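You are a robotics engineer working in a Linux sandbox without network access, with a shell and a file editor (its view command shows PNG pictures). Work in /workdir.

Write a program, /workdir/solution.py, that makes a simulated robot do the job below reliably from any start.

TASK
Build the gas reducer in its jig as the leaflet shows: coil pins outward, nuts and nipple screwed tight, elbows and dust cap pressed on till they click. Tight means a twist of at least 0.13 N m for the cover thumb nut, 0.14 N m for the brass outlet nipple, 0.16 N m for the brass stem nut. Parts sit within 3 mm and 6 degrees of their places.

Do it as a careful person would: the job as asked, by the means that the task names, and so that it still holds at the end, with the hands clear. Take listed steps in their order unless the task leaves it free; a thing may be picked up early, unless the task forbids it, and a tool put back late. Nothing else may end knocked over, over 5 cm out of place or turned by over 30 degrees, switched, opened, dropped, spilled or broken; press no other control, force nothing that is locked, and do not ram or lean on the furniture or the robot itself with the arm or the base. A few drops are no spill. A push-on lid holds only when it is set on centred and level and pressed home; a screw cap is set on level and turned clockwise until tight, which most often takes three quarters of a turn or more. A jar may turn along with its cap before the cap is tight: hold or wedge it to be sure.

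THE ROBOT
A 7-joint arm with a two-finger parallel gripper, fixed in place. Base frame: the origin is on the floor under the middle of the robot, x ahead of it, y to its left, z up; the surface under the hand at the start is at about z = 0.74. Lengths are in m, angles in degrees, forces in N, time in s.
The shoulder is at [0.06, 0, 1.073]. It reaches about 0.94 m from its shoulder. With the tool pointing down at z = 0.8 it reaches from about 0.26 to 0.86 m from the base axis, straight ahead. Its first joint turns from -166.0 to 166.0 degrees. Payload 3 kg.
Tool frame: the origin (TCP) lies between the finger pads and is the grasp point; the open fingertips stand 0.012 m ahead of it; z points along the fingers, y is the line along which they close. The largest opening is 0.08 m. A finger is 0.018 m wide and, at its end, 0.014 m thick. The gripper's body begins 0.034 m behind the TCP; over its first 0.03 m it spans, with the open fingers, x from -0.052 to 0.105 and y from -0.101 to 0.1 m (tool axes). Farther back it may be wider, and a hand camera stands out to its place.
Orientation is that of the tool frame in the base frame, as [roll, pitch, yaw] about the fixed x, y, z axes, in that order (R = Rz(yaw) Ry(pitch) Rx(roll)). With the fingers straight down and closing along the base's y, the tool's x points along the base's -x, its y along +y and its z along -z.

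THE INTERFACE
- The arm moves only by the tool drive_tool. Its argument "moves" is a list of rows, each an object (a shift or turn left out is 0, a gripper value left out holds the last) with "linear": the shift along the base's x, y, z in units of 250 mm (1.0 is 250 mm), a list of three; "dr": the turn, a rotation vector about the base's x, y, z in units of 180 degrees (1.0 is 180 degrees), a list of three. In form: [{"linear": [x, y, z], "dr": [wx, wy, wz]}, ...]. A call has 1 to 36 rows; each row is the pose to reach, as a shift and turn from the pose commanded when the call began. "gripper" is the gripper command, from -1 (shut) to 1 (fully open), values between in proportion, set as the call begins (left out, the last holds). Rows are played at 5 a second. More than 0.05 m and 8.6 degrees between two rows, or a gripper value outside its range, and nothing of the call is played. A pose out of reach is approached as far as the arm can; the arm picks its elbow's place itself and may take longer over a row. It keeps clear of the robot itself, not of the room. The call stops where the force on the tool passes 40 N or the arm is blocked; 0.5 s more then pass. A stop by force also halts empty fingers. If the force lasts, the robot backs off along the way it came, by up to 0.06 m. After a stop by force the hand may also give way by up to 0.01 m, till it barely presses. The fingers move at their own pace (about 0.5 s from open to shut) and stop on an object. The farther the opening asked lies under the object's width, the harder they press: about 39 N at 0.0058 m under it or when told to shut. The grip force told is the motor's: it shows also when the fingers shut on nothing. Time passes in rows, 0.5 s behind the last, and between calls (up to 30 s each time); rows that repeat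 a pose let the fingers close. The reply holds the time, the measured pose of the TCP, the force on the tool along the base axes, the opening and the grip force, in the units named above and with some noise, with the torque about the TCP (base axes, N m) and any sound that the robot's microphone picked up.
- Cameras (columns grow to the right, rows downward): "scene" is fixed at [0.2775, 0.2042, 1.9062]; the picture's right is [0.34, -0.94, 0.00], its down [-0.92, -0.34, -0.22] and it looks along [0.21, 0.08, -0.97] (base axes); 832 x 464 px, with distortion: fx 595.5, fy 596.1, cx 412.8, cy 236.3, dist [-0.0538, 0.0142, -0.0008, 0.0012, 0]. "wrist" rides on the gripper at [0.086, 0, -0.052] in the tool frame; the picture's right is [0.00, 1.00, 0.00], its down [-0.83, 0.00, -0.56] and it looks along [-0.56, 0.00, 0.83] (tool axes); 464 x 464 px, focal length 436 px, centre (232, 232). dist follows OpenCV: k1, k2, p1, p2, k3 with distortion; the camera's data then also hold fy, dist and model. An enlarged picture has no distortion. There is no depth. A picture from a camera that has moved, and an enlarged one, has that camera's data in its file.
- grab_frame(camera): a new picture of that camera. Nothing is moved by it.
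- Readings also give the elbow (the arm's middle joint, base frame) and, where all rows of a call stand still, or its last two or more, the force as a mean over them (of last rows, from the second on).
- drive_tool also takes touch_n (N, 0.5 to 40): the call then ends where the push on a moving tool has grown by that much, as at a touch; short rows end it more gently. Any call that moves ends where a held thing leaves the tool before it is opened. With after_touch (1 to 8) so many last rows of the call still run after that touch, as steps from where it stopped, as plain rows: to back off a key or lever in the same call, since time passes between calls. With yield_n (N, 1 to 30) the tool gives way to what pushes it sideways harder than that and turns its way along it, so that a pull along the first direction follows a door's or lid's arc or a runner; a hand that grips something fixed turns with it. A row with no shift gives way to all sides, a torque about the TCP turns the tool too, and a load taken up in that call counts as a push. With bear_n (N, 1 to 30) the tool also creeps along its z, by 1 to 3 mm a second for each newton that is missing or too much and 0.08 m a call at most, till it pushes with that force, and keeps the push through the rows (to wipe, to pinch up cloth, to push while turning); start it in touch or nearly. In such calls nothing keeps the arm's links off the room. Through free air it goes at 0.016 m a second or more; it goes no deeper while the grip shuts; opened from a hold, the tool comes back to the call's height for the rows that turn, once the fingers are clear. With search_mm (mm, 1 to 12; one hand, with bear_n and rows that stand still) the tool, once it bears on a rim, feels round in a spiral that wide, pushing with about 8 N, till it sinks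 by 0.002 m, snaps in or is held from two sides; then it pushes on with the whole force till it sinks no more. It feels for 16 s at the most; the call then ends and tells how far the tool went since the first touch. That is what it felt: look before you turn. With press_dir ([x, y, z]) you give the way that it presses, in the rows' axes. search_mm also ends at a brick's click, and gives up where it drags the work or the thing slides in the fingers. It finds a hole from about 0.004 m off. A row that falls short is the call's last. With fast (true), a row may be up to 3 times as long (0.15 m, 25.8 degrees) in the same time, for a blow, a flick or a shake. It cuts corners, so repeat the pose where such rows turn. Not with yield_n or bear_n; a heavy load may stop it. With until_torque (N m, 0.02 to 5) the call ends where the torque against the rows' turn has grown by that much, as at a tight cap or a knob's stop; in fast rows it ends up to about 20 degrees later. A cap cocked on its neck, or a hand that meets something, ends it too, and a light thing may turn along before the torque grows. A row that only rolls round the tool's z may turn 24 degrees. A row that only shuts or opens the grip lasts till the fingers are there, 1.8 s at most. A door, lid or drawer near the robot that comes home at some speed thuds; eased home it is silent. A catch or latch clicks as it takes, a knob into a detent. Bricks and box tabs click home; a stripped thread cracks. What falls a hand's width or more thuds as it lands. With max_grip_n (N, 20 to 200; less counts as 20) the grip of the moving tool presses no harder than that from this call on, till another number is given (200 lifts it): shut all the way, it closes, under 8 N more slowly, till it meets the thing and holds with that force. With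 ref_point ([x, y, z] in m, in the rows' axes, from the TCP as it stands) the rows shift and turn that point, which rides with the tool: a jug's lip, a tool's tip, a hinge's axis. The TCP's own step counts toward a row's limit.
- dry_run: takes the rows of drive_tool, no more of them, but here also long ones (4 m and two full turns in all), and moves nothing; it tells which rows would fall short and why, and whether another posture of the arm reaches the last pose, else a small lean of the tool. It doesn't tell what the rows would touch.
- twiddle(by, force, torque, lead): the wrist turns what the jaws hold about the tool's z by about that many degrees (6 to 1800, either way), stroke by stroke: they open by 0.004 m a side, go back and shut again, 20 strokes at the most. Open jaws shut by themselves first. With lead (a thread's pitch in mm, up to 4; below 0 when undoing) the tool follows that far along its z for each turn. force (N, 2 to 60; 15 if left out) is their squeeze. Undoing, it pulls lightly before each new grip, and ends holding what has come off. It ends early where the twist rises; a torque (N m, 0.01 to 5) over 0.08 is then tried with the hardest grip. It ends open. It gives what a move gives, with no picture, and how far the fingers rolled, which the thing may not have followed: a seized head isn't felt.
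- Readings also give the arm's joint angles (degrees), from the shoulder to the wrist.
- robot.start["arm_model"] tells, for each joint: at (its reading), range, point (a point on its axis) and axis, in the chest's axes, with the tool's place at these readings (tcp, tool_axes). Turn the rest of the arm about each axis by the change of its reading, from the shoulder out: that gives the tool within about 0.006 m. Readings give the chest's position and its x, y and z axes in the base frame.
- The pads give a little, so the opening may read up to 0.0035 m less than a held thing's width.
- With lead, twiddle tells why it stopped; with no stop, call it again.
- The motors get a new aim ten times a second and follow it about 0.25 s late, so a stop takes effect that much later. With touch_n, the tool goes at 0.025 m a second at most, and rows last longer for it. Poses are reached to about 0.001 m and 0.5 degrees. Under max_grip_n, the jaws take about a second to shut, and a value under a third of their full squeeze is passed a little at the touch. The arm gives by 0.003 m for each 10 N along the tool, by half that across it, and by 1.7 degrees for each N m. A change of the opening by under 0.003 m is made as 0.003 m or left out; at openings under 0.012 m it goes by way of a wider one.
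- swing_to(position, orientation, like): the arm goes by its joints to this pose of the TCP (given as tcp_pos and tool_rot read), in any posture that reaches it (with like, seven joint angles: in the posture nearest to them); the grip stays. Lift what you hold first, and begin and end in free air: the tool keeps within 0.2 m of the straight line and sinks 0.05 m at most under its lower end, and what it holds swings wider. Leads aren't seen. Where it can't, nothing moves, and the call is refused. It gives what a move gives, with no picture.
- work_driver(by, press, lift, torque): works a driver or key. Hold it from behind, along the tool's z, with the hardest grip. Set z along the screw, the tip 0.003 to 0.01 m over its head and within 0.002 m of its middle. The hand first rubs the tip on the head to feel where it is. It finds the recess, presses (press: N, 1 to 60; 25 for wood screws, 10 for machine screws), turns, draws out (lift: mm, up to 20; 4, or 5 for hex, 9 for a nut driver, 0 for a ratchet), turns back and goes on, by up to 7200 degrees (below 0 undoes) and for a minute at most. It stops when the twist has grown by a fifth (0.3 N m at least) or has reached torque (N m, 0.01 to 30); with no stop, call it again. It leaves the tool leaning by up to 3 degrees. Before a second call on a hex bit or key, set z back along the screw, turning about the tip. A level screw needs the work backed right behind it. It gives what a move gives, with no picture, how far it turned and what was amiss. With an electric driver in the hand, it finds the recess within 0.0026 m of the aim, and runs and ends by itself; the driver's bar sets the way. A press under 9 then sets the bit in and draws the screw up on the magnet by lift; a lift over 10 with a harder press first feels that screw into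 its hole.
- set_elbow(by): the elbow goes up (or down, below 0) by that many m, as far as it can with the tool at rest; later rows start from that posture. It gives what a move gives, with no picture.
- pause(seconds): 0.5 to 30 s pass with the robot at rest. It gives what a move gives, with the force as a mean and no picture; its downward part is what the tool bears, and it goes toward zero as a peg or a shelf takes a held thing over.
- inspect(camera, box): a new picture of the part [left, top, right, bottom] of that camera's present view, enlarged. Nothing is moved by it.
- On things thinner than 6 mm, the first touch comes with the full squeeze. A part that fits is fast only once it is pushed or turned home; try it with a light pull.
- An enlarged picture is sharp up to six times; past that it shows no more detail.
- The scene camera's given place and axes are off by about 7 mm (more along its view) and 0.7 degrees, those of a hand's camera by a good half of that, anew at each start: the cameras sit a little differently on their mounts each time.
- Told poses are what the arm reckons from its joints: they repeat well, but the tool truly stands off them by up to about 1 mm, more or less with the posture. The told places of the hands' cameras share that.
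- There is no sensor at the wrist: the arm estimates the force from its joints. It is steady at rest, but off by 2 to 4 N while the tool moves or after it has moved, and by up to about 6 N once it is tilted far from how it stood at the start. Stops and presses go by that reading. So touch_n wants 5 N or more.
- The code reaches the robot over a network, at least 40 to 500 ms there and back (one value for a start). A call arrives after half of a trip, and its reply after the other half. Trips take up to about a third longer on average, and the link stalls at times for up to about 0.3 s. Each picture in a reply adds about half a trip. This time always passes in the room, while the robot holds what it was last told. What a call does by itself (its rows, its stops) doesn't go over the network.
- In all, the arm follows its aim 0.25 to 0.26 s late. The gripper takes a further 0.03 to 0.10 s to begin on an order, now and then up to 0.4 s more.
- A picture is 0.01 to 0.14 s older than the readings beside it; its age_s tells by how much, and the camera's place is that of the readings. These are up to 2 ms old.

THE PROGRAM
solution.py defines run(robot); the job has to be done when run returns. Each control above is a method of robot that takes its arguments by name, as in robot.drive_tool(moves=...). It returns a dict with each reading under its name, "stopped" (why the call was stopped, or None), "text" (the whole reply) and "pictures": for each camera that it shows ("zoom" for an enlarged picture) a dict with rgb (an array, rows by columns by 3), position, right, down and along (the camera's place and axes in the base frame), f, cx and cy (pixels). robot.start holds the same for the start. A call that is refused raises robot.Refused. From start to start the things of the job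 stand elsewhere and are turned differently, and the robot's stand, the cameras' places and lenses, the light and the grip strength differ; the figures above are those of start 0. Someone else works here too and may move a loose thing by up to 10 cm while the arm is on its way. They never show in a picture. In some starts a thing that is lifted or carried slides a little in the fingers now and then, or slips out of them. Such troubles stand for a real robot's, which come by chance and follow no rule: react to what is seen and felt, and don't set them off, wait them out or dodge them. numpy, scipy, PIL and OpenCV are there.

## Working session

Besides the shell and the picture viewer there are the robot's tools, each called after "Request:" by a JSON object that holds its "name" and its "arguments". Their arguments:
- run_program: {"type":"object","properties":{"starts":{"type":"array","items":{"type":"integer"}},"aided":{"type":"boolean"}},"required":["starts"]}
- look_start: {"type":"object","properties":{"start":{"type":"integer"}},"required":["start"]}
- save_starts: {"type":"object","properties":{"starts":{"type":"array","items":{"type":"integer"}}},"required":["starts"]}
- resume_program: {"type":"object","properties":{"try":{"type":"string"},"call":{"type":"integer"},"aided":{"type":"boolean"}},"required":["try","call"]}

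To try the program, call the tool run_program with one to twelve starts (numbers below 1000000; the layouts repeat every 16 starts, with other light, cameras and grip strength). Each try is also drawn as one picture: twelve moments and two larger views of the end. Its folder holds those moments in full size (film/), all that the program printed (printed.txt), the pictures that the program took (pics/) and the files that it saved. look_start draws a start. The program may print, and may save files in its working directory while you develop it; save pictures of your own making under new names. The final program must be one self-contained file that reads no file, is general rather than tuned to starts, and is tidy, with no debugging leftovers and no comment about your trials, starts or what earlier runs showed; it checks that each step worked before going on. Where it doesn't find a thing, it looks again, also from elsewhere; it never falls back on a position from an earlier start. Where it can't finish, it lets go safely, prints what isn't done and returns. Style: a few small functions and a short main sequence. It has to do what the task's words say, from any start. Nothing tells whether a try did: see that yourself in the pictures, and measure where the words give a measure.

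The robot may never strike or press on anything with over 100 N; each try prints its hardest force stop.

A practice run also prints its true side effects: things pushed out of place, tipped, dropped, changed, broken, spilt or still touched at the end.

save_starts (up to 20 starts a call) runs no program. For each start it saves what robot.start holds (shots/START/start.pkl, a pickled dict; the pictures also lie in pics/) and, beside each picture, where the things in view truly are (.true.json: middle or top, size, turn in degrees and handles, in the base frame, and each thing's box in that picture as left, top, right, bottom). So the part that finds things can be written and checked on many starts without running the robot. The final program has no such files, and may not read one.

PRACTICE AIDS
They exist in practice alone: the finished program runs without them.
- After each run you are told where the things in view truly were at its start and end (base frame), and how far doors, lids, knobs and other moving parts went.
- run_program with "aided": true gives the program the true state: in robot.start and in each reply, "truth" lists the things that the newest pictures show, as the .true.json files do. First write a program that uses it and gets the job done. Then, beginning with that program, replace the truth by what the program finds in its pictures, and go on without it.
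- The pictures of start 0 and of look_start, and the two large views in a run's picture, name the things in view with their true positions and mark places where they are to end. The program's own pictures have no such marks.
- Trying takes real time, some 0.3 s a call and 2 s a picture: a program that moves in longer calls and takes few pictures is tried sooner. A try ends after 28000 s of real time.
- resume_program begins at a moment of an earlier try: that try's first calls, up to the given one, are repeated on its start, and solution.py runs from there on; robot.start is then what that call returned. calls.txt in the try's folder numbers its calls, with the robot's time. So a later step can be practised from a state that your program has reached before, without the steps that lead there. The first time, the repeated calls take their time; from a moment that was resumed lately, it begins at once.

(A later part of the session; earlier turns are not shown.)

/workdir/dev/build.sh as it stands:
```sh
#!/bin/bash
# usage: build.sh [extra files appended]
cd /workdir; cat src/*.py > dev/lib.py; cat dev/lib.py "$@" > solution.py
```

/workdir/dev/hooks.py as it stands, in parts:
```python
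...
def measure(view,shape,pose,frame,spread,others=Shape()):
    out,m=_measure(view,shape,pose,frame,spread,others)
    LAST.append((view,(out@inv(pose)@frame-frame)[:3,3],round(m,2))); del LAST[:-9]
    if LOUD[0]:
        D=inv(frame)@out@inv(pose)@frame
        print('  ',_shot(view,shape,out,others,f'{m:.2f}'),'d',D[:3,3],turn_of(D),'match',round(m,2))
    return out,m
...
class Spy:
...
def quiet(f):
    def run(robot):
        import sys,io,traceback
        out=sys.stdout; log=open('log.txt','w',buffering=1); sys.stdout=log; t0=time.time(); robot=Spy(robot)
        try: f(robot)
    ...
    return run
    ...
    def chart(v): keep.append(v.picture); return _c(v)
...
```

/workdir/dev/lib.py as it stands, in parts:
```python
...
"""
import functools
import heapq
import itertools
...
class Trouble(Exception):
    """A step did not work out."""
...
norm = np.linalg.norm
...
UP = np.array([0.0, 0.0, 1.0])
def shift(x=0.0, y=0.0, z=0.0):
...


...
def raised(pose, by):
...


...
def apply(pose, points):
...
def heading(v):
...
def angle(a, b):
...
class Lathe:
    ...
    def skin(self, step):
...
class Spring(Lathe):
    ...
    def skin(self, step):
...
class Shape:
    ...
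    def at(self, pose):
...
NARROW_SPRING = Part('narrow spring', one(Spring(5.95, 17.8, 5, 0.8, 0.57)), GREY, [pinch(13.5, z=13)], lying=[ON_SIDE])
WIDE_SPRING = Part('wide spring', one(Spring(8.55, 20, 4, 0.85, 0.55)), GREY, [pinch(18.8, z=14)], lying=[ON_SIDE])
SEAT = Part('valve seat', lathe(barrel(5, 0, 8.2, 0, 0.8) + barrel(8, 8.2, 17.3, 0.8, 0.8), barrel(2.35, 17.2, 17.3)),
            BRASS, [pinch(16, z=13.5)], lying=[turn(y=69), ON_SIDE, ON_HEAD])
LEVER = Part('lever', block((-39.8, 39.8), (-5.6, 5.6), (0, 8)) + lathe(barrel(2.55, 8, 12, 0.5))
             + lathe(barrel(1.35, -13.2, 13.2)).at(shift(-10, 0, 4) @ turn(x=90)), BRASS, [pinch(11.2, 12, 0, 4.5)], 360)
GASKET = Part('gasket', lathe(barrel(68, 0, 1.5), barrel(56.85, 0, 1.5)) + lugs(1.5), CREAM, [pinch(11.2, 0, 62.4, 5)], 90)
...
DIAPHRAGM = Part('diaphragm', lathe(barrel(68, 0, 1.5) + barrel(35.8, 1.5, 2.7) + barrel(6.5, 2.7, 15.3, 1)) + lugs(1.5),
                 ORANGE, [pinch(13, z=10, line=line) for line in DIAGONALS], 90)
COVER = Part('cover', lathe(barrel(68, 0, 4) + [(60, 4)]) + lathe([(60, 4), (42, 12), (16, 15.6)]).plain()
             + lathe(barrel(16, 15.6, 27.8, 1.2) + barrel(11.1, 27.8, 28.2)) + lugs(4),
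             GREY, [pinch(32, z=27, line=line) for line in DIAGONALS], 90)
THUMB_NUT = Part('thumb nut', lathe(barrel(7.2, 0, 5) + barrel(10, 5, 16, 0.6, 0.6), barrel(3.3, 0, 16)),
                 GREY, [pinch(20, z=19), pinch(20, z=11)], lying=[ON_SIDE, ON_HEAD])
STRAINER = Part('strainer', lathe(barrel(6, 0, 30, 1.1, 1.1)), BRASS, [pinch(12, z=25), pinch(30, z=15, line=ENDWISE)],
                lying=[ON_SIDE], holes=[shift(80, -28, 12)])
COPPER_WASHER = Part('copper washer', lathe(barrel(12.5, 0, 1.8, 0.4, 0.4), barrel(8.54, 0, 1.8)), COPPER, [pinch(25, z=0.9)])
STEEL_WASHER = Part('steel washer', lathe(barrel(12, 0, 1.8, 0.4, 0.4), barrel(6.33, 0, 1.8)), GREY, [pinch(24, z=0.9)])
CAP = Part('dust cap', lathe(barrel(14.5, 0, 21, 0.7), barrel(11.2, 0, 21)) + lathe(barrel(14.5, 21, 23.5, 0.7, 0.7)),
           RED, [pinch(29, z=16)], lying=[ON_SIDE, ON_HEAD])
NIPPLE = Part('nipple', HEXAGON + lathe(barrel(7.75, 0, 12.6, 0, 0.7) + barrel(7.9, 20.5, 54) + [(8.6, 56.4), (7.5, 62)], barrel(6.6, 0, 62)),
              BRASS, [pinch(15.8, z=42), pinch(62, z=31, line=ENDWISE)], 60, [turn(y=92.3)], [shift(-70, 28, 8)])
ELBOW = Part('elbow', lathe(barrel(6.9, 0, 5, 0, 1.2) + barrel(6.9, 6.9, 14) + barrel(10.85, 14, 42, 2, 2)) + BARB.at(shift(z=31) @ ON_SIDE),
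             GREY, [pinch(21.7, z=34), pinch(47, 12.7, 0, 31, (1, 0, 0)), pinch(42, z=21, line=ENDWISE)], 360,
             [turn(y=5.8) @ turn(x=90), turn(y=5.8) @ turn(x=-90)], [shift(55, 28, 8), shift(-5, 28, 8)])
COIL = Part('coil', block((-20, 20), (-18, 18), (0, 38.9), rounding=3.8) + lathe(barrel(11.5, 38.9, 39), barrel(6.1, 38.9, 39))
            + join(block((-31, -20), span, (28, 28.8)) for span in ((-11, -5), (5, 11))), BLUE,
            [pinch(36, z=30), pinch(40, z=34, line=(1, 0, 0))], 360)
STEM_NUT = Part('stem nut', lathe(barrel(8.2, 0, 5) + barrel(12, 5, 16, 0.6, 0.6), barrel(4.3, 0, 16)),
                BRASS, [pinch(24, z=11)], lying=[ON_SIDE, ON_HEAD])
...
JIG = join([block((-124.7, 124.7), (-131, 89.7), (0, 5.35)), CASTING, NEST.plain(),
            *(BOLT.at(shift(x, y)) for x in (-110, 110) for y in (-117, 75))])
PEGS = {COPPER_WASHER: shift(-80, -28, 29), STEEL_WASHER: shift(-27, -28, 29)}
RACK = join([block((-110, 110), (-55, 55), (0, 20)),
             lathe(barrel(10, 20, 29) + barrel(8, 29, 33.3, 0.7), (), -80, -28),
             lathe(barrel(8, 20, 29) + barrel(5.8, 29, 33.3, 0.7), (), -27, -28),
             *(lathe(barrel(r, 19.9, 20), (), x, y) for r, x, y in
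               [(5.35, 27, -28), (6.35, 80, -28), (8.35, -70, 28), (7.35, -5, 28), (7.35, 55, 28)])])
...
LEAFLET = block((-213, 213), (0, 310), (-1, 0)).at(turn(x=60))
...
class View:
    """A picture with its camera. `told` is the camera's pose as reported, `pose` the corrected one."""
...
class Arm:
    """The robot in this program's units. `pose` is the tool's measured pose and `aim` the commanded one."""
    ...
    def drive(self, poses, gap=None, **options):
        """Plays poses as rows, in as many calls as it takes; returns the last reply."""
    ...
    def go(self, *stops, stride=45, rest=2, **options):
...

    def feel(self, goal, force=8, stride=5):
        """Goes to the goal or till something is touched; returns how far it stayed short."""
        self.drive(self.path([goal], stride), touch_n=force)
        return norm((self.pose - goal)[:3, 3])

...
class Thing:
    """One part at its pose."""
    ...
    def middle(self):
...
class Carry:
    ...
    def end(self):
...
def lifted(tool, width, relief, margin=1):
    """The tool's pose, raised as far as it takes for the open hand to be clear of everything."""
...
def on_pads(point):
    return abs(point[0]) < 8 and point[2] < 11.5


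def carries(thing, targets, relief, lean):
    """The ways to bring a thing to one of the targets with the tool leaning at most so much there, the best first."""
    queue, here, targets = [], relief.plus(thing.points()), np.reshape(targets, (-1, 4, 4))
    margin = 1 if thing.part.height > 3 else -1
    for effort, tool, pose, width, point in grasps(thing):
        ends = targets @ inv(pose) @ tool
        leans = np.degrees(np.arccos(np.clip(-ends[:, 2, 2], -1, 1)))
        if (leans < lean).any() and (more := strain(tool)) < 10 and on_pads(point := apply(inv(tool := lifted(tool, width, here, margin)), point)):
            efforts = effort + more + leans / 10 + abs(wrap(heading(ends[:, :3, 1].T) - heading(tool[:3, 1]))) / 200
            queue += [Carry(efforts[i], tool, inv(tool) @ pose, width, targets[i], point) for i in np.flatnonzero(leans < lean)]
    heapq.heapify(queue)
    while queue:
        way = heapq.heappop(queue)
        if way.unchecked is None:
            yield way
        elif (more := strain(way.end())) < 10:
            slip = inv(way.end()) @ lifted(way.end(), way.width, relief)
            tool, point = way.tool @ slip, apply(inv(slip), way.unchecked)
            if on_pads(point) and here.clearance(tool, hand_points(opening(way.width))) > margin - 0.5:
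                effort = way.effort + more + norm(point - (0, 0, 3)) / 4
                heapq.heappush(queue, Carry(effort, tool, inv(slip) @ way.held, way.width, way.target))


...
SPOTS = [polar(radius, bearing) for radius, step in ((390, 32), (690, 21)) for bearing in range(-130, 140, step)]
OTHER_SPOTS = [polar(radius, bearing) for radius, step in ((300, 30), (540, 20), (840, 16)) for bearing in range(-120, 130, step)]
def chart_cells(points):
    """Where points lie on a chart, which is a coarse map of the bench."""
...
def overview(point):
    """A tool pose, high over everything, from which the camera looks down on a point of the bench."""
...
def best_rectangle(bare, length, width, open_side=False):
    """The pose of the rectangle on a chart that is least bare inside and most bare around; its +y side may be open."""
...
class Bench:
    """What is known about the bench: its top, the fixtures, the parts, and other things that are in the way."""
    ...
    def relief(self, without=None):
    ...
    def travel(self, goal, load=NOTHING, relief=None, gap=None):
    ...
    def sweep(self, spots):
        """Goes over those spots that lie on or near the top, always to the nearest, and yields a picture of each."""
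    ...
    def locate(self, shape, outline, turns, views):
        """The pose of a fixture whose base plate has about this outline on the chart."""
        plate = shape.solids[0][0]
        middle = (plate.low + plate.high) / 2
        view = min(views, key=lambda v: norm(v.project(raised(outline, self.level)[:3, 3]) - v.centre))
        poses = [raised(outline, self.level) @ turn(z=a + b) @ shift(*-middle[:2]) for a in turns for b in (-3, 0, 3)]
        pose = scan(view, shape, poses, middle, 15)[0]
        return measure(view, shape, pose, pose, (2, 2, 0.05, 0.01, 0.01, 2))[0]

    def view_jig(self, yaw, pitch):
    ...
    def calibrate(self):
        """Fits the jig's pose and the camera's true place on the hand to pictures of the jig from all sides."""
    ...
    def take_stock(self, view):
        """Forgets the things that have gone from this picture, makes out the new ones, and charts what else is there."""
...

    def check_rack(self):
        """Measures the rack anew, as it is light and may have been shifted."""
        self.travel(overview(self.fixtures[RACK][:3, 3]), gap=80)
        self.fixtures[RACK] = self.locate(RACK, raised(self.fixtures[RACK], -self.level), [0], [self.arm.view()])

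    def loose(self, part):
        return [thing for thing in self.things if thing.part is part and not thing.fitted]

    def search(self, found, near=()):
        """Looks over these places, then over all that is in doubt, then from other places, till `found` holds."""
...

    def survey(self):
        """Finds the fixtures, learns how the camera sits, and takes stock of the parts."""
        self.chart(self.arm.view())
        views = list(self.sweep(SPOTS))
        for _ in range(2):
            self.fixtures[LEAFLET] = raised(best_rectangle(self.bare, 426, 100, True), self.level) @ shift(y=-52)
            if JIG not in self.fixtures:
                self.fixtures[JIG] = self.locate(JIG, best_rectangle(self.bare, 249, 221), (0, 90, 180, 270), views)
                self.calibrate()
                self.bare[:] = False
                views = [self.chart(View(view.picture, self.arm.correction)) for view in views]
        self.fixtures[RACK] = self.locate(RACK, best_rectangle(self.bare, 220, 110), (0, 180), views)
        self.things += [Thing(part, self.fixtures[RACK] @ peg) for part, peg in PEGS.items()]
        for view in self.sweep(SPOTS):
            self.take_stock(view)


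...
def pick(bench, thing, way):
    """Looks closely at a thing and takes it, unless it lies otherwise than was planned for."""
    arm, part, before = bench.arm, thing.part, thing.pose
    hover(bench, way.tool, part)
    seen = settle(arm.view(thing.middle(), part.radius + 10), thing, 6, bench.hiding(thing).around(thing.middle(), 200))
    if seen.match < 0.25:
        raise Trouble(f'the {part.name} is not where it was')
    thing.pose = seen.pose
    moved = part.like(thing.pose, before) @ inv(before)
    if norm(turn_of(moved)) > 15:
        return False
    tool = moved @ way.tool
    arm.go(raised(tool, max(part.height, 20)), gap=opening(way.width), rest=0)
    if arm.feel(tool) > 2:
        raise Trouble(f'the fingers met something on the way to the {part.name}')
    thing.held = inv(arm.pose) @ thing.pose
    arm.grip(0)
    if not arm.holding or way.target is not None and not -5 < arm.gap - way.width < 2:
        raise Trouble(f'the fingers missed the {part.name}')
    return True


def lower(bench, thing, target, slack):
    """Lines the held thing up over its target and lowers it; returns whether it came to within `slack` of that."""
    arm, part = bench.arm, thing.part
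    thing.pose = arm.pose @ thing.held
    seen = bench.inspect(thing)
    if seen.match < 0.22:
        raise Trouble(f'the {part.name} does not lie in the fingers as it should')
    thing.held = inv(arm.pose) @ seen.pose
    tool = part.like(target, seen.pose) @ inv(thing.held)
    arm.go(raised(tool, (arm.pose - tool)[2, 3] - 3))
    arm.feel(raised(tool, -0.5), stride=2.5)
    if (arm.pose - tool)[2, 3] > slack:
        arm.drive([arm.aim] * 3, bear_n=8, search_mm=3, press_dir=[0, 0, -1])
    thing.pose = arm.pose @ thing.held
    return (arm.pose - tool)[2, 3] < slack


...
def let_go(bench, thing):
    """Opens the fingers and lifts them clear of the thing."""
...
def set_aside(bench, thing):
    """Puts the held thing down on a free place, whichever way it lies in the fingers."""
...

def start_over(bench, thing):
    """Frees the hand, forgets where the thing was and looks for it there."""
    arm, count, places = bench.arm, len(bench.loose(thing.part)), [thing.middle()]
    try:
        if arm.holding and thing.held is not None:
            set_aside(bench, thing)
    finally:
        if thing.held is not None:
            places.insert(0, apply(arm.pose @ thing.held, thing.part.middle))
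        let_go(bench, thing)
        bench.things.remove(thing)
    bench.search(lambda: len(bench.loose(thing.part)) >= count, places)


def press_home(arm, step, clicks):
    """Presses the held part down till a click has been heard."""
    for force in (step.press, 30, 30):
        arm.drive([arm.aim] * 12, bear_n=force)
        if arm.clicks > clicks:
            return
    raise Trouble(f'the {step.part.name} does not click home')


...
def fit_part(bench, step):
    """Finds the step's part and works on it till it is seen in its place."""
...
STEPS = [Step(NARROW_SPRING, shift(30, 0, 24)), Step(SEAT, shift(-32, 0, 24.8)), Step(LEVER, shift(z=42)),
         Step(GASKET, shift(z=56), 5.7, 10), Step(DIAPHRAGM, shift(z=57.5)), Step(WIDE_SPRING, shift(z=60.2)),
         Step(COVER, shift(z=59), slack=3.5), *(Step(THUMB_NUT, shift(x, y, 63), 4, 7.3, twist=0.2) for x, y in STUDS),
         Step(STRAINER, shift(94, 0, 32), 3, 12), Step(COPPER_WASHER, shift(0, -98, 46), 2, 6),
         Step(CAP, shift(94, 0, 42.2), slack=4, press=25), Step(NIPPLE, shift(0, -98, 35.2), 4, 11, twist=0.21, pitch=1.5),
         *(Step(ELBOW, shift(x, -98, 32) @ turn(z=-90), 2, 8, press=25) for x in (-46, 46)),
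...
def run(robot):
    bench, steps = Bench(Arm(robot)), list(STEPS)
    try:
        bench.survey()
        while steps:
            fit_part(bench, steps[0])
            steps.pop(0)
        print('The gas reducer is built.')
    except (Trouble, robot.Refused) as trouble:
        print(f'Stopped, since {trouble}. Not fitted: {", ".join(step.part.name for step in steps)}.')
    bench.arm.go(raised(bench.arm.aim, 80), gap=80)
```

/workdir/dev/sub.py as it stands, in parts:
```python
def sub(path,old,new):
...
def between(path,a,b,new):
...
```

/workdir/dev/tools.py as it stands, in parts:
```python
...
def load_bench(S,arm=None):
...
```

```bash
cd /workdir; bash dev/build.sh dev/hooks.py; cat > dev/truth.py <<'E'
import sys,pickle; sys.path.insert(0,'/workdir/dev')
from tools import *
NAMES={'brass valve seat':SEAT,'narrow lever spring':NARROW_SPRING,'rocker lever':LEVER,'lugged cover gasket':GASKET,'main diaphragm':DIAPHRAGM,'wide cover spring':WIDE_SPRING,'domed cover':COVER,'copper outlet washer':COPPER_WASHER,'gauze inlet strainer':STRAINER,'blue reducer coil':COIL,'steel coil washer':STEEL_WASHER,'cover thumb nut':THUMB_NUT,'water elbow':ELBOW,'brass outlet nipple':NIPPLE,'brass stem nut':STEM_NUT}
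def truth(n):
    T={}
    for f in glob.glob(f'/workdir/shots/{n%16}/pics/*.true.json'):
        for t in json.load(open(f))['things']: T[(t['name'],tuple(t['centre']))]=t
    return list(T.values())
if __name__=='__main__':
  for path in sys.argv[1:]:
    n=int(re.search(r'start(\d+)',path).group(1)); b=load_bench(pickle.load(open(path+'/survey.pkl','rb'))['state']); out=[]
    for t in truth(n):
        p=NAMES.get(t['name']) or (CAP if 'cap' in t['name'] else None)
        if p is None: out.append('?'+t['name']); continue
        c=np.array(t['centre'])*1000; d=min([norm((x.middle()-c)[:2]) for x in b.loose(p)],default=999)
        if d>6: out.append(f'{p.name} {d:.0f} @{c[:2]}')
    print(n,'rack',b.fixtures[RACK][:3,3].round(),round(heading(b.fixtures[RACK][:3,0])),'jig',b.fixtures[JIG][:3,3].round(1),round(heading(b.fixtures[JIG][:3,0])),out)
E
python dev/truth.py runs/018_start* runs/017_start* runs/016_start{3,5}
```

```text
10 rack [636. 290. 739.] -42 jig [423.2 495.9 738.5] -45 []
11 rack [637. 169. 739.] -45 jig [425.5 353.8 739.4] -45 ['cover 999 @[ 50. 549.]']
12 rack [715. 186. 739.] -42 jig [495.2 352.9 739.1] -45 []
13 rack [708. 240. 740.] -45 jig [495.6 424.1 739.7] -45 []
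14 rack [707.  98. 739.] -45 jig [494.8 281.9 738.6] -45 []
15 rack [601. 206. 739.] -45 jig [387.8 389.3 739. ] -45 ['thumb nut 319 @[162. 299.]']
2 rack [613. 221. 740.] -37 jig [423.8 424.7 739.7] -45 []
4 rack [580. 318. 738.] -136 jig [531.  387.9 738.3] -45 ['copper washer 160 @[666. 242.]', 'steel washer 197 @[704. 204.]']
6 rack [708. 241. 738.] -45 jig [495.1 424.8 738.5] -45 ['gasket 999 @[197. 530.]']
8 rack [574. 255. 738.] -135 jig [530.7 316.8 738.3] -45 ['copper washer 170 @[666. 171.]', 'steel washer 207 @[704. 134.]']
9 rack [348. 464. 739.] 47 jig [424.  424.5 739.2] -45 ['gasket 999 @[162. 500.]', 'copper washer 302 @[605. 306.]', 'steel washer 331 @[642. 268.]']
0 rack [713. 232. 740.] -44 jig [494.6 424.7 739.7] -45 ['gasket 999 @[221. 484.]']
1 rack [707. 100. 739.] -45 jig [494.7 283.7 739. ] -45 []
7 rack [ 661. -269.  739.] -92 jig [599.8  -0.7 739.3] -90 ['strainer 999 @[ 362. -215.]']
3 rack [637. 241. 740.] -45 jig [424.6 424.7 739.5] -45 []
5 rack [671. 206. 739.] -45 jig [459.2 389.9 739.4] -45 ['thumb nut 290 @[881. 193.]']
```

```bash
cd /workdir; cat > /tmp/ch.py <<'E'
import sys,pickle; sys.path.insert(0,'/workdir/dev')
from tools import *
ims=[]
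for path in sys.argv[1:]:
    b=load_bench(pickle.load(open(path+'/survey.pkl','rb'))['state'])
    im=np.dstack([b.bare*255]*3).astype(np.uint8)
    for s,c in ((JIG,(0,0,255)),(RACK,(0,255,0)),(LEAFLET,(255,0,0))):
        pl=s.solids[0]; P=apply(b.fixtures[s]@pl[1],pl[0].skin(4)); P=P[P[:,2]<b.level+1.5] if s is not LEAFLET else P
        i,j=chart_cells(P); im[i,j]=im[i,j]//2+np.array(c)//2
    im=im[250:560,230:560][::-1,::-1]; ims.append(cv2.resize(im,None,fx=1.5,fy=1.5,interpolation=cv2.INTER_NEAREST))
cv2.imwrite('/tmp/ch.png',np.vstack([np.hstack(ims[:3]),np.hstack(ims[3:6])]))
E
python /tmp/ch.py runs/018_start{4,8,9,6,11,15}
```

```text
(no output)
```

View /tmp/ch.png

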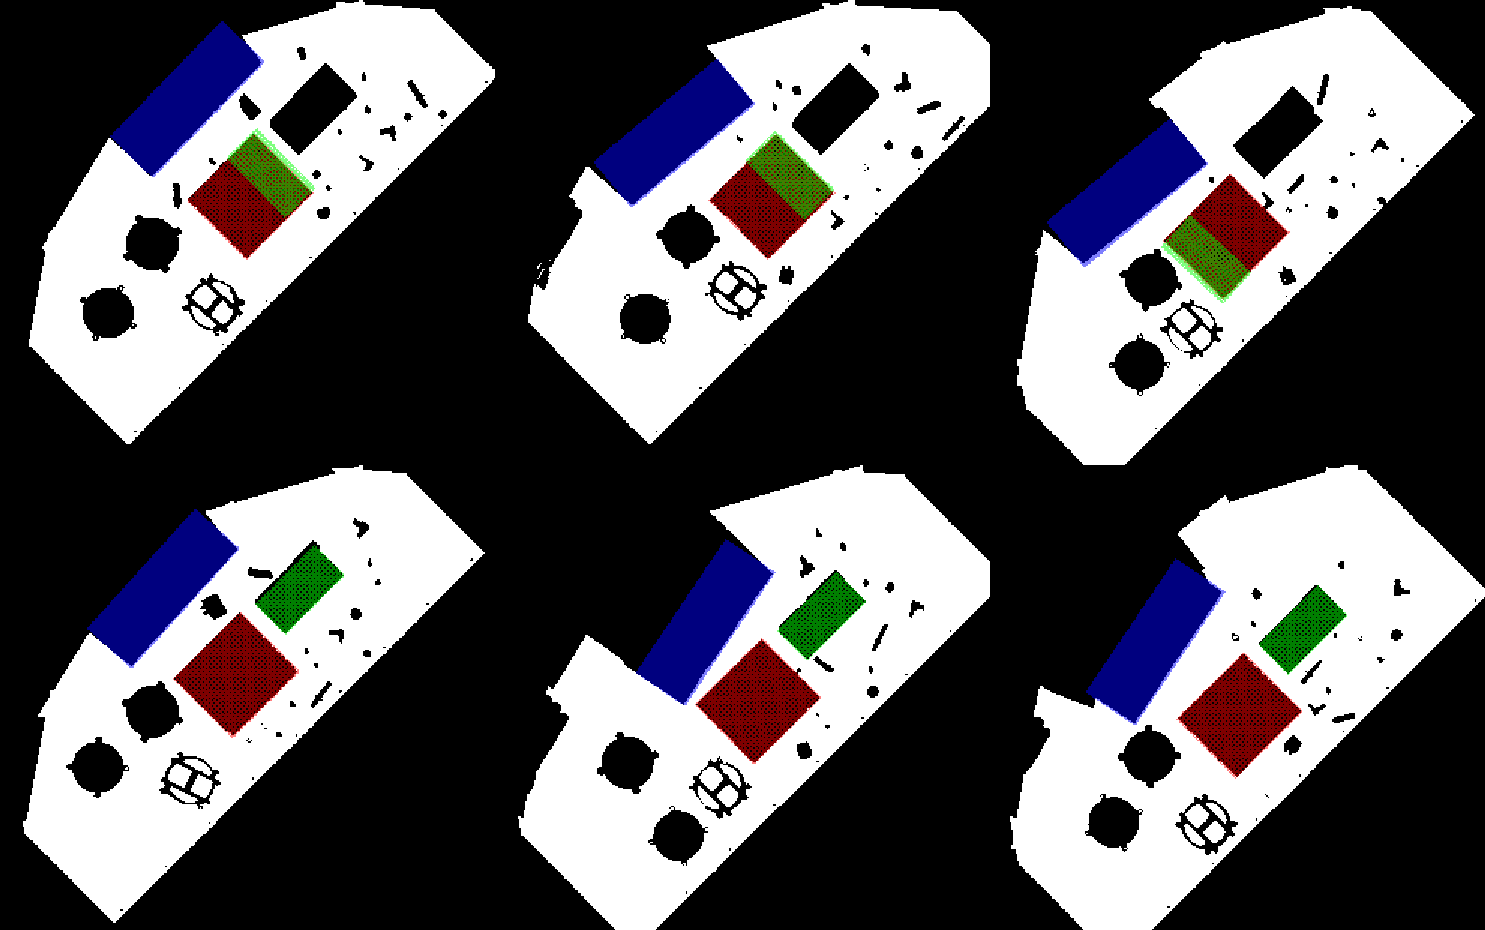

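```bash
cd /workdir; grep -n -B3 -A2 "left the tool" runs/01[3-8]*/log.txt | cut -c1-330 | head -60; cat dev/sub.py
```

```text
runs/016_start5/log.txt-66-    #195 drive {'gripper': -0.45} t 302.2 [673.4 -47.8 787.7] F [-1.0, -0.7, -0.7] gap 22.3 0.0 j [ -21   46   10   96   28   60 -136] 
runs/016_start5/log.txt-67-    #196 drive {'touch_n': 8} t 304.3 [674.  -47.3 756.4] F [0.8, -0.5, -0.1] gap 22.3 0.1 j [ -20   49    9   94   29   59 -138] 
runs/016_start5/log.txt-68-    #197 drive {'gripper': -1.0} t 305.6 [673.7 -47.2 756.2] F [-0.1, 0.8, -0.9] gap 14.7 40.1 j [ -20   49    9   94   29   58 -138] 
runs/016_start5/log.txt:69:    #198 drive {} t 307.3 [673.9 -48.3 829.7] F [1.2, -1.2, -1.6] gap 0.0 29.8 j [ -11   34    4  107   18   47 -126] stopped in row 5: the held thing left the tool; the commanded pose is now the measured one
runs/016_start5/log.txt-70-  placed off [  20.53 -280.56    2.34] jig z 10.9
runs/016_start5/log.txt:71:TROUBLE the arm was stopped: stopped in row 5: the held thing left the tool; the commanded pose is now the measured one
runs/016_start5/log.txt-72-    #199 drive {'gripper': -0.8} t 308.5 [673.9 -48.3 829.7] F [-1.4, 0.9, -1.1] gap 8.0 0.0 j [ -11   34    4  106   18   47 -126] 
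runs/016_start5/log.txt-73-== plan elbow False t 310.0 at [661.81 396.83 749.48] tilt 90 tool [63.28 -0.    4.  ] -> [ 33.   553.53 750.35] [-180.    0.    4.] held [-30.    12.26   6.4 ] w 47 e 4.5 cpu 1.1
--
runs/017_start1/log.txt-118-   m55 look d [0.4 0.1 0. ] match 0.72
runs/017_start1/log.txt-119-    #244 drive {'touch_n': 8} t 734.5 [465.7  84.8 760.7] F [-0.2, 1.3, -0.4] gap 26.7 0.1 j [  18   22   -4  150    9    8 -115] 
runs/017_start1/log.txt-120-    #245 drive {'gripper': -1.0} t 735.7 [465.7  84.8 760.7] F [0.1, 1.3, -0.6] gap 18.3 21.8 j [  18   22   -4  150    9    8 -115] 
runs/017_start1/log.txt:121:    #246 drive {} t 737.1 [484.3 108.  856.3] F [-0.4, 0.8, 0.4] gap 0.0 17.4 j [  22    6   -8  149    2   25 -106] stopped in row 4: the held thing left the tool; the commanded pose is now the measured one
runs/017_start1/log.txt-122-Trying again, since the part slipped out of the fingers.
runs/017_start1/log.txt-123- rec m56 [467.  84.] 11 ('thumb nut', 0.51, 'tilt', 0) 3.3
--
runs/017_start1/log.txt-183-   m77 look d [ 0.7  1.  -0. ] match 0.59
runs/017_start1/log.txt-184-    #360 drive {'touch_n': 8} t 1222.5 [148.  546.7 754.9] F [0.5, 0.3, 0.5] gap 21.7 0.1 j [ 94  56  -6  83 -18  87 -22] 
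runs/017_start1/log.txt-185-    #361 drive {'gripper': -1.0} t 1223.7 [147.9 546.8 754.8] F [-0.2, 0.3, -0.1] gap 15.1 22.0 j [ 94  56  -6  83 -18  87 -22] 
runs/017_start1/log.txt:186:    #362 drive {} t 1225.3 [148.5 546.9 855.5] F [0.1, -0.4, 0.4] gap 0.0 16.9 j [ 93  37  -6  98 -17  80 -25] stopped in row 5: the held thing left the tool; the commanded pose is now the measured one
runs/017_start1/log.txt-187-Trying again, since the part slipped out of the fingers.
runs/017_start1/log.txt-188- rec m78 [162. 502.] 34 ('nipple', 0.57, 'tilt', 92) 1.5
--
runs/017_start7/log.txt-130-   m59 look d [-0.4  0.8  0. ] match 0.59
runs/017_start7/log.txt-131-    #265 drive {'touch_n': 8} t 923.8 [651.9 -55.7 824.6] F [0.9, -0.3, 0.3] gap 26.6 0.1 j [ -22   31   16  117  -15   34 -106] 
runs/017_start7/log.txt-132-    #266 drive {'gripper': -1.0} t 925.1 [652.1 -55.6 824.6] F [2.8, 0.0, 0.2] gap 18.6 20.9 j [ -22   31   16  117  -15   34 -106] 
runs/017_start7/log.txt:133:    #267 drive {} t 926.4 [652.6 -54.4 844.6] F [0.7, -2.1, 0.3] gap 0.0 16.6 j [ -22   28   16  117  -12   36 -102] stopped in row 3: the held thing left the tool; the commanded pose is now the measured one
runs/017_start7/log.txt-134-Trying again, since the part slipped out of the fingers.
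runs/017_start7/log.txt-135- rec m60 [ 362. -216.] 9 None 1.3
def sub(path,old,new):
    path='/workdir/src/'+[f for f in __import__('os').listdir('/workdir/src') if f.startswith(path)][0]
    s=open(path).read(); assert s.count(old)==1,(path,old,s.count(old)); open(path,'w').write(s.replace(old,new))
def between(path,a,b,new):
    path='/workdir/src/'+[f for f in __import__('os').listdir('/workdir/src') if f.startswith(path)][0]
    s=open(path).read(); i=s.index(a); j=s.index(b,i) if b else len(s); open(path,'w').write(s[:i]+new+s[j:])
```

```bash
cd /workdir; for n in 2 4 6 8 9 10 11 12 13 14 15; do echo $n $(grep -E "^   m[12] d|calib" runs/018_start$n/log.txt | sed -E 's/.*match (.*)/\1/; s/calib.*\] //' | cut -c1-5 | tr '\n' ' '); done; grep -h "^survey" runs/018_start*/log.txt | cut -c1-200; (time python dev/plan.py runs/018_start{2,6,10,11,12} > /tmp/p1.txt & python dev/plan.py runs/018_start{13,14,15} runs/017_start{0,7} > /tmp/p2.txt; wait) 2>&1 | grep real; cat /tmp/p1.txt /tmp/p2.txt
```

```text
2 0.36 0.430 0.59
4 0.44 0.444 0.12
6 0.34 0.520 0.71
8 0.39 0.408 0.13
9 0.2 0.444 0.15
10 0.42 0.475 0.68
11 0.48 0.466 0.62
12 0.35 0.443 0.58
13 0.3 0.489 0.66
14 0.29 0.470 0.57
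15 0.36 0.451 0.63
survey 168.5 missing [] extra [] weak []
survey 156.1 missing ['cover'] extra [] weak [('narrow spring', 0.34)]
survey 192.6 missing [] extra [] weak []
survey 148.5 missing [] extra [] weak []
survey 153.1 missing [] extra [] weak [('wide spring', 0.32)]
survey 166.5 missing ['thumb nut'] extra [] weak []
survey 145.4 missing [] extra [] weak [('dust cap', 0.32), ('wide spring', 0.33)]
survey 136.4 missing [] extra [] weak [('narrow spring', 0.28)]
survey 151.4 missing ['gasket'] extra [] weak []
survey 167.2 missing [] extra [] weak [('narrow spring', 0.29)]
survey 174.1 missing ['gasket'] extra [] weak []
real	1m36.292s
runs/018_start2 17 s: narrow spring g-12; copper washer rough[40. -0.] tw-12 w28 e3; nipple rough[ 40. -24.] tw-17 w57 e7; elbow s0/0 e4 s49/-40 e14; elbow s0/0 e5 s-35/54 e14
runs/018_start6 17 s: gasket MISSING; cover g-12; copper washer rough[70. -0.] tw-44 w28 e3; nipple s0/0 e1 s49/-42 e11; elbow s43/-46 e14; elbow s-23/-23 e10 s43/-46 e14
runs/018_start10 21 s: cover g-24; copper washer rough[100.  -0.] tw-67 w28 e3; nipple s0/0 e3 s49/-42 e11; elbow s-11/-12 e7 s49/-40 e14; elbow s0/0 e4 s49/-40 e14
runs/018_start11 20 s: narrow spring g24; cover MISSING; copper washer rough[140.  -0.] tw-118 w28 e3; nipple s0/0 e0 s49/-42 e10; elbow s0/0 e4 s49/-39 e14; elbow s0/0 e4 s49/-39 e14
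runs/018_start12 20 s: narrow spring g-11; thumb nut s29/30 e9; strainer g-23; copper washer rough[-10.  -0.] tw31 w28 e3; nipple s43/-48 e15; elbow s0/0 e4 s49/-39 e14; elbow s0/-11 e6 s-35/54 e14
runs/018_start13 18 s: copper washer rough[20. -0.] tw6 w28 e3; nipple s0/0 e1 s49/-42 e11; elbow s0/0 e4 s49/-40 e14; elbow rough[ 40. -24.] tw-15 w52 e6
runs/018_start14 21 s: thumb nut s29/30 e7; copper washer rough[20. -0.] tw-7 w28 e3; nipple s0/0 e2 s49/-42 e10; elbow s0/0 e4 s49/-40 e14; elbow s-11/-12 e7 s49/-40 e14
runs/018_start15 17 s: thumb nut MISSING; copper washer rough[80. -0.] tw-52 w28 e3; nipple s49/-42 e11; elbow s0/0 e4 s49/-40 e14; elbow s0/0 e4 s49/-40 e14
runs/017_start0 28 s: gasket MISSING; strainer s0/0 e1 s49/-40 e11; copper washer rough[60. -0.] tw-35 w28 e3; nipple s0/0 e0 s49/-42 e10; elbow rough[-170.   36.] tw-170 w60 e11; elbow rough[-120.   44.] tw145 w55 e30; stem nut s35/36 e11
runs/017_start7 17 s: lever rough[50.  0.] tw-45 w37 e4; strainer MISSING; copper washer rough[-10.  -0.] tw-8 w28 e3; nipple s0/0 e0 s49/-42 e10; elbow s0/0 e4 s49/-39 e14; elbow MISSING
```

```bash
cd /workdir; cat > /tmp/e.py <<'E'
import sys; sys.path.insert(0,'/workdir/dev')
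from sub import *
sub('f',"point[2] < 11.5","point[2] < 11.9")
sub('f',"    margin = 1 if thing.part.height > 3 else -1\n","    margin = 1 if thing.part.height > 3 else 0\n")
sub('f',"lifted(way.end(), way.width, relief)","lifted(way.end(), way.width, relief, margin)")
sub('e',"def feel(self, goal, force=8, stride=5):","def feel(self, goal):")
sub('e',"self.drive(self.path([goal], stride), touch_n=force)","self.drive(self.path([goal], 2.5), touch_n=8)")
sub('h',"arm.feel(raised(tool, -0.5), stride=2.5)","arm.feel(raised(tool, -0.5))")
sub('h',"    if arm.feel(tool) > 2:","    if arm.feel(tool) > 3.5:")
sub('g',"""        return measure(view, shape, pose, pose, (2, 2, 0.05, 0.01, 0.01, 2))[0]
""","""        return measure(view, shape, pose, pose, (2, 2, 0.05, 0.01, 0.01, 2))
""")
between('g',"    def check_rack","    def loose",'''    def check_rack(self):
        """Measures the rack anew, as it is light and may have been shifted."""
        self.travel(overview(self.fixtures[RACK][:3, 3]), gap=80)
        pose, match = self.locate(RACK, raised(self.fixtures[RACK], -self.level), [0], [self.arm.view()])
        if match > 0.3:
            self.fixtures[RACK] = pose

''')
between('g',"    def survey",None,'''    def find_fixtures(self, views):
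        """Finds the leaflet, the jig and the rack in these pictures, and learns how the camera sits."""
        def find_leaflet():
            self.fixtures[LEAFLET] = raised(best_rectangle(self.bare, 426, 100, True), self.level) @ shift(y=-52)

        find_leaflet()
        self.fixtures[JIG], _ = self.locate(JIG, best_rectangle(self.bare, 249, 221), (0, 90, 180, 270), views)
        self.calibrate()
        self.bare[:] = False
        views = [self.chart(View(view.picture, self.arm.correction)) for view in views]
        find_leaflet()
        bare = self.bare.copy()
        bare[chart_cells(JIG.at(self.fixtures[JIG]).skin(1.2))] = True
        self.fixtures[RACK], match = self.locate(RACK, best_rectangle(bare, 220, 110), (0, 180), views)
        if match < 0.3:
            raise Trouble('the rack does not look as it should')

    def survey(self):
        """Finds the fixtures and takes stock of the parts."""
        views = [self.chart(self.arm.view())]
        for spots in (SPOTS, OTHER_SPOTS, SPOTS):
            views = list(self.sweep(spots)) + views
            try:
                self.find_fixtures(views)
                break
            except Trouble as trouble:
                print(f'Looking again, since {trouble}.')
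        else:
            raise Trouble('the jig and the rack are not to be found')
        self.things += [Thing(part, self.fixtures[RACK] @ peg) for part, peg in PEGS.items()]
        for view in self.sweep(SPOTS):
            self.take_stock(view)
''')
E
python /tmp/e.py; bash dev/build.sh dev/hooks.py
cat > /tmp/rk.py <<'E'
import sys,pickle; sys.path.insert(0,'/workdir/dev')
from tools import *
for n in (4,8,9,2):
    path=f'runs/018_start{n}'; d=pickle.load(open(path+'/survey.pkl','rb')); b=load_bench(d['state'])
    views=[View(p,b.arm.correction) for p in d['views']]
    bare=b.bare.copy(); bare[chart_cells(JIG.at(b.fixtures[JIG]).skin(1.2))]=True
    pose,m=b.locate(RACK,best_rectangle(bare,220,110),(0,180),views)
    print(n,pose[:3,3],heading(pose[:3,0]),m,(pose@PEGS[COPPER_WASHER])[:3,3])
E
python /tmp/rk.py
cat > /tmp/rel.py <<'E'
import sys,pickle; sys.path.insert(0,'/workdir/dev')
from tools import *
ims=[]
for path in sys.argv[1:]:
    b=load_bench(pickle.load(open(path+'/survey.pkl','rb'))['state']); r=b.relief()
    h=np.clip((r.heights-b.level)*4+40*(r.heights>b.level+.5),0,255).astype(np.uint8)
    im=cv2.applyColorMap(h,cv2.COLORMAP_VIRIDIS)[1100:2200,700:2100][::-1,::-1].copy()
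    for t in b.things:
        x,y=t.middle()[:2]; cv2.putText(im,t.part.name[:6]+' %.0f'%angle(t.pose[:3,2],UP),(int(2100-(y+1200))+8,int(2200-(x+1200))),0,.6,(255,255,255),1)
    cv2.circle(im,(900,940),9,(0,0,255),-1)
    ims.append(cv2.resize(im,None,fx=.65,fy=.65,interpolation=cv2.INTER_AREA))
cv2.imwrite('/tmp/ch.png',np.vstack([np.hstack(ims[:2]),np.hstack(ims[2:4])]))
E
python /tmp/rel.py runs/018_start{2,13} runs/017_start{0,7}
```

```text
4 [743.2  203.75 738.27] -44.929007489192585 0.6259477861330408 [666.79 240.43 767.27]
8 [742.81 132.43 738.28] -45.14904530093454 0.501625489315712 [666.53 169.4  767.27]
9 [679.72 269.06 739.17] -45.43672740790868 0.6671727420518339 [603.64 306.41 768.17]
2 [612.57 220.72 739.7 ] -36.752081297090044 0.5934134527218522 [531.72 246.16 768.7 ]
```

View /tmp/ch.png

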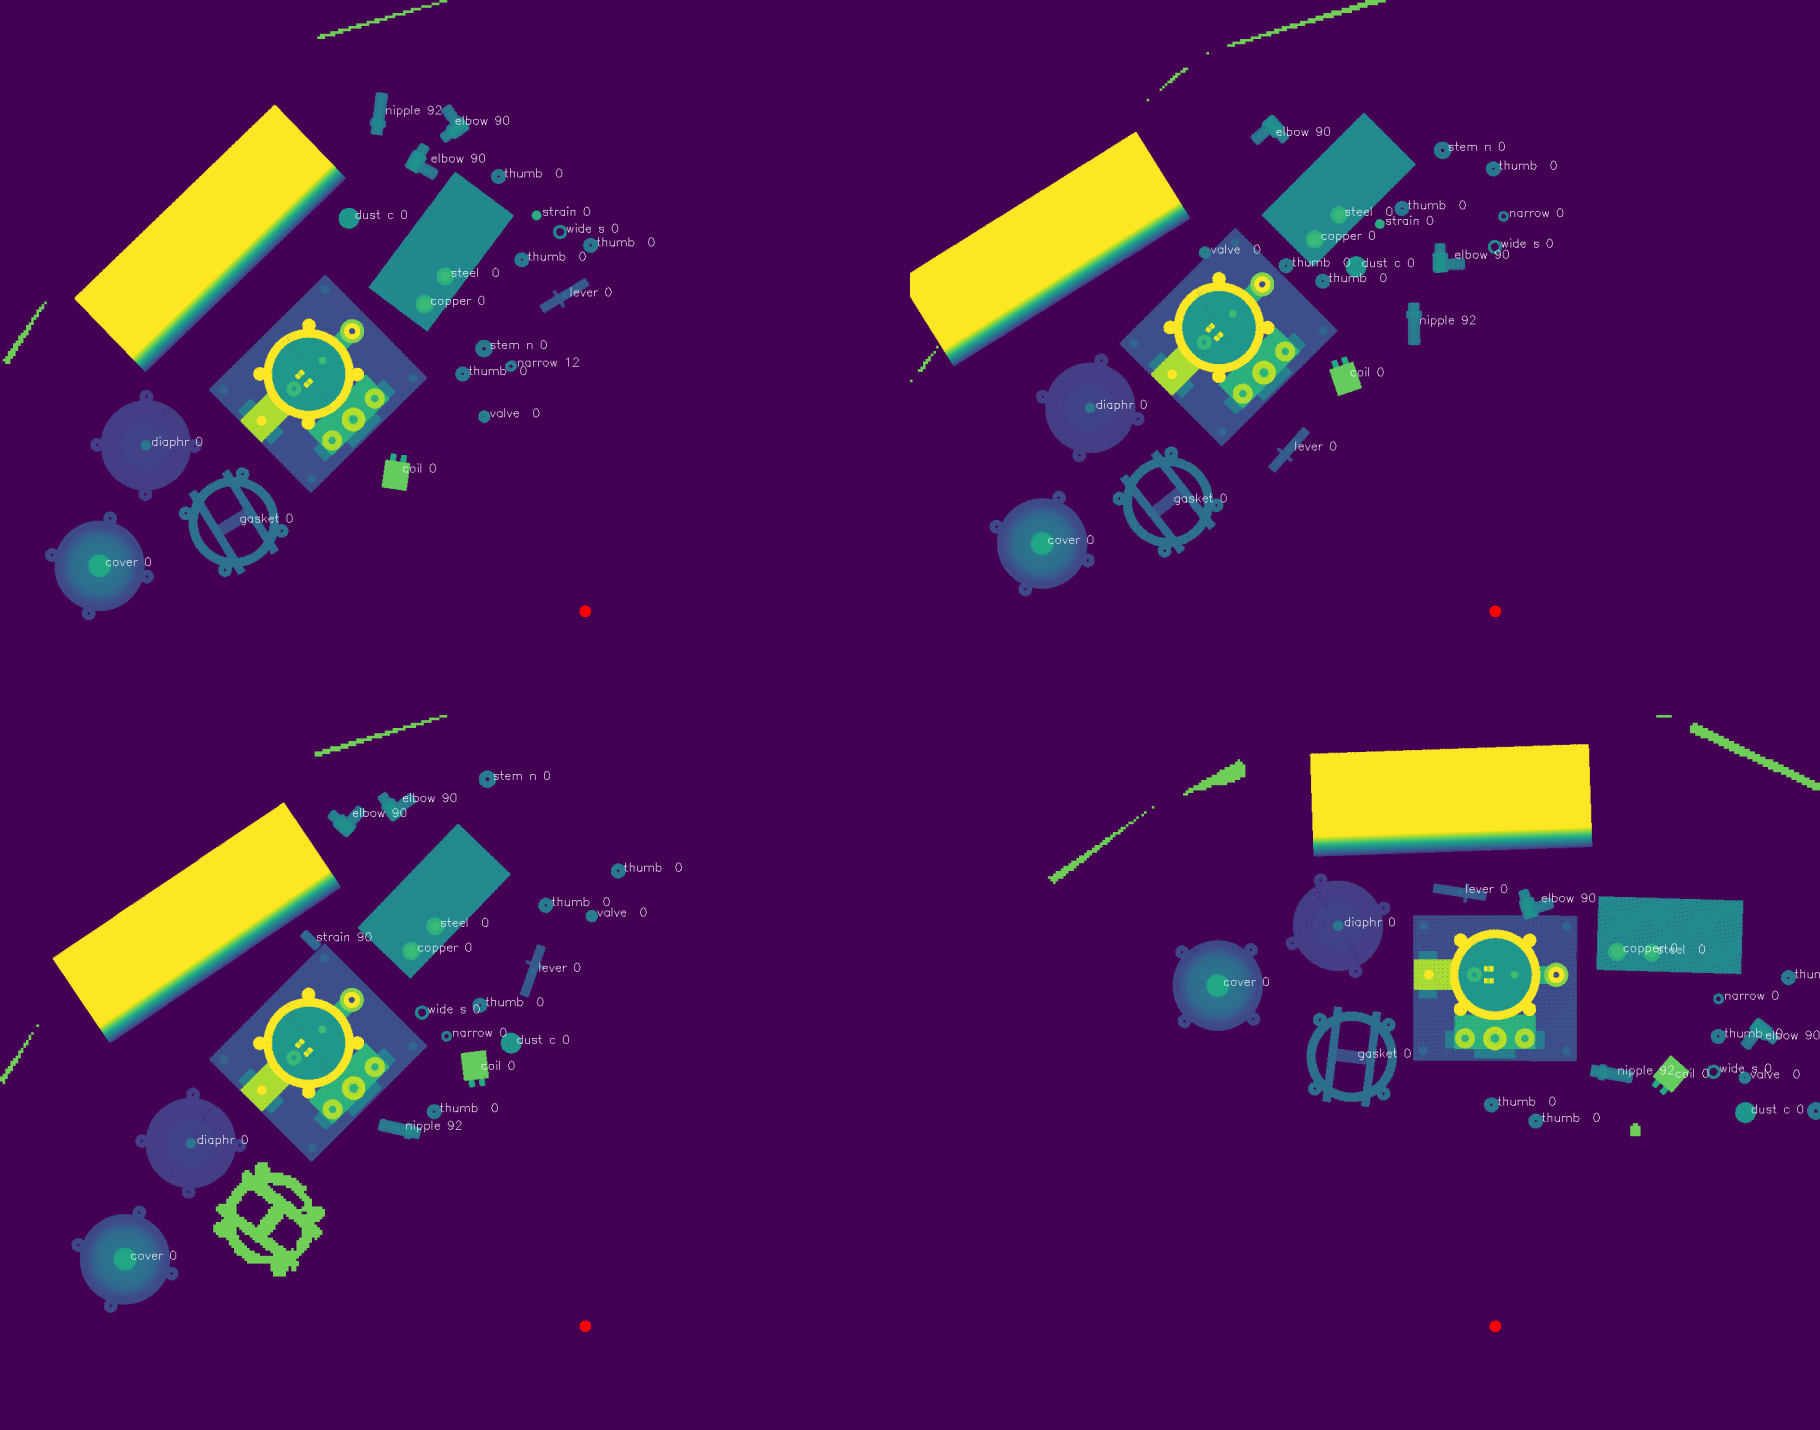

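```bash
cd /workdir; cat > /tmp/e.py <<'E'
import sys; sys.path.insert(0,'/workdir/dev')
from sub import *
between('h',"def start_over","def press_home",'''def free_hand(bench, thing):
    """Puts the thing down if it is in the fingers and lifts them clear; returns where it left them."""
    arm = bench.arm
    if arm.holding and thing.held is not None:
        with contextlib.suppress(Trouble):
            set_aside(bench, thing)
    place = thing.middle() if thing.held is None else apply(arm.pose @ thing.held, thing.part.middle)
    let_go(bench, thing)
    return place


def start_over(bench, thing):
    """Frees the hand, forgets where the thing was and looks for it there."""
    count, places = len(bench.loose(thing.part)), [free_hand(bench, thing), thing.middle()]
    bench.things.remove(thing)
    bench.search(lambda: len(bench.loose(thing.part)) >= count, places)


''')
sub('a',"import functools\n","import contextlib\nimport functools\n")
sub('h',"""    bench.arm.go(raised(bench.arm.aim, 80), gap=80)
""","""    with contextlib.suppress(Trouble, robot.Refused):
        for thing in bench.things:
            if thing.held is not None:
                free_hand(bench, thing)
        bench.arm.go(raised(bench.arm.aim, 80), gap=80)
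""")
E
python /tmp/e.py
cat > dev/exp19.py <<'E'
import os,re
def number():
    m=re.search(r'start(\d+)',os.getcwd()); return int(m.group(1)) if m else -1
def run(robot):
    n=number()
    bench=Bench(Arm(robot)); bench.survey()
    for step in (STEPS[:3] if n in (2,7) else [])+STEPS[11:]:
        try: fit_part(bench,step); print('DONE',step.part.name,robot.t)
        except Trouble as t:
            print('FAILED',step.part.name,t)
            bench.arm.go(raised(bench.arm.aim,80),gap=80)
run=quiet(run)
E
bash dev/build.sh dev/hooks.py dev/exp19.py; python -c "import solution"; python dev/plan.py runs/018_start{10,14} | cut -c1-400; grep -n "narrow" runs/018_start2/log.txt
```

```text
runs/018_start10 9 s: cover g-24; nipple s0/0 e3 s49/-42 e11; elbow s-11/-12 e7 s49/-40 e14; elbow s0/0 e4 s49/-40 e14
runs/018_start14 10 s: thumb nut s29/30 e7; nipple s0/0 e2 s49/-42 e10; elbow s0/0 e4 s49/-40 e14; elbow s-11/-12 e7 s49/-40 e14
10: rec m8 [436. 113.] 10 ('narrow spring', 0.4, 'tilt', 12) 1.0
```

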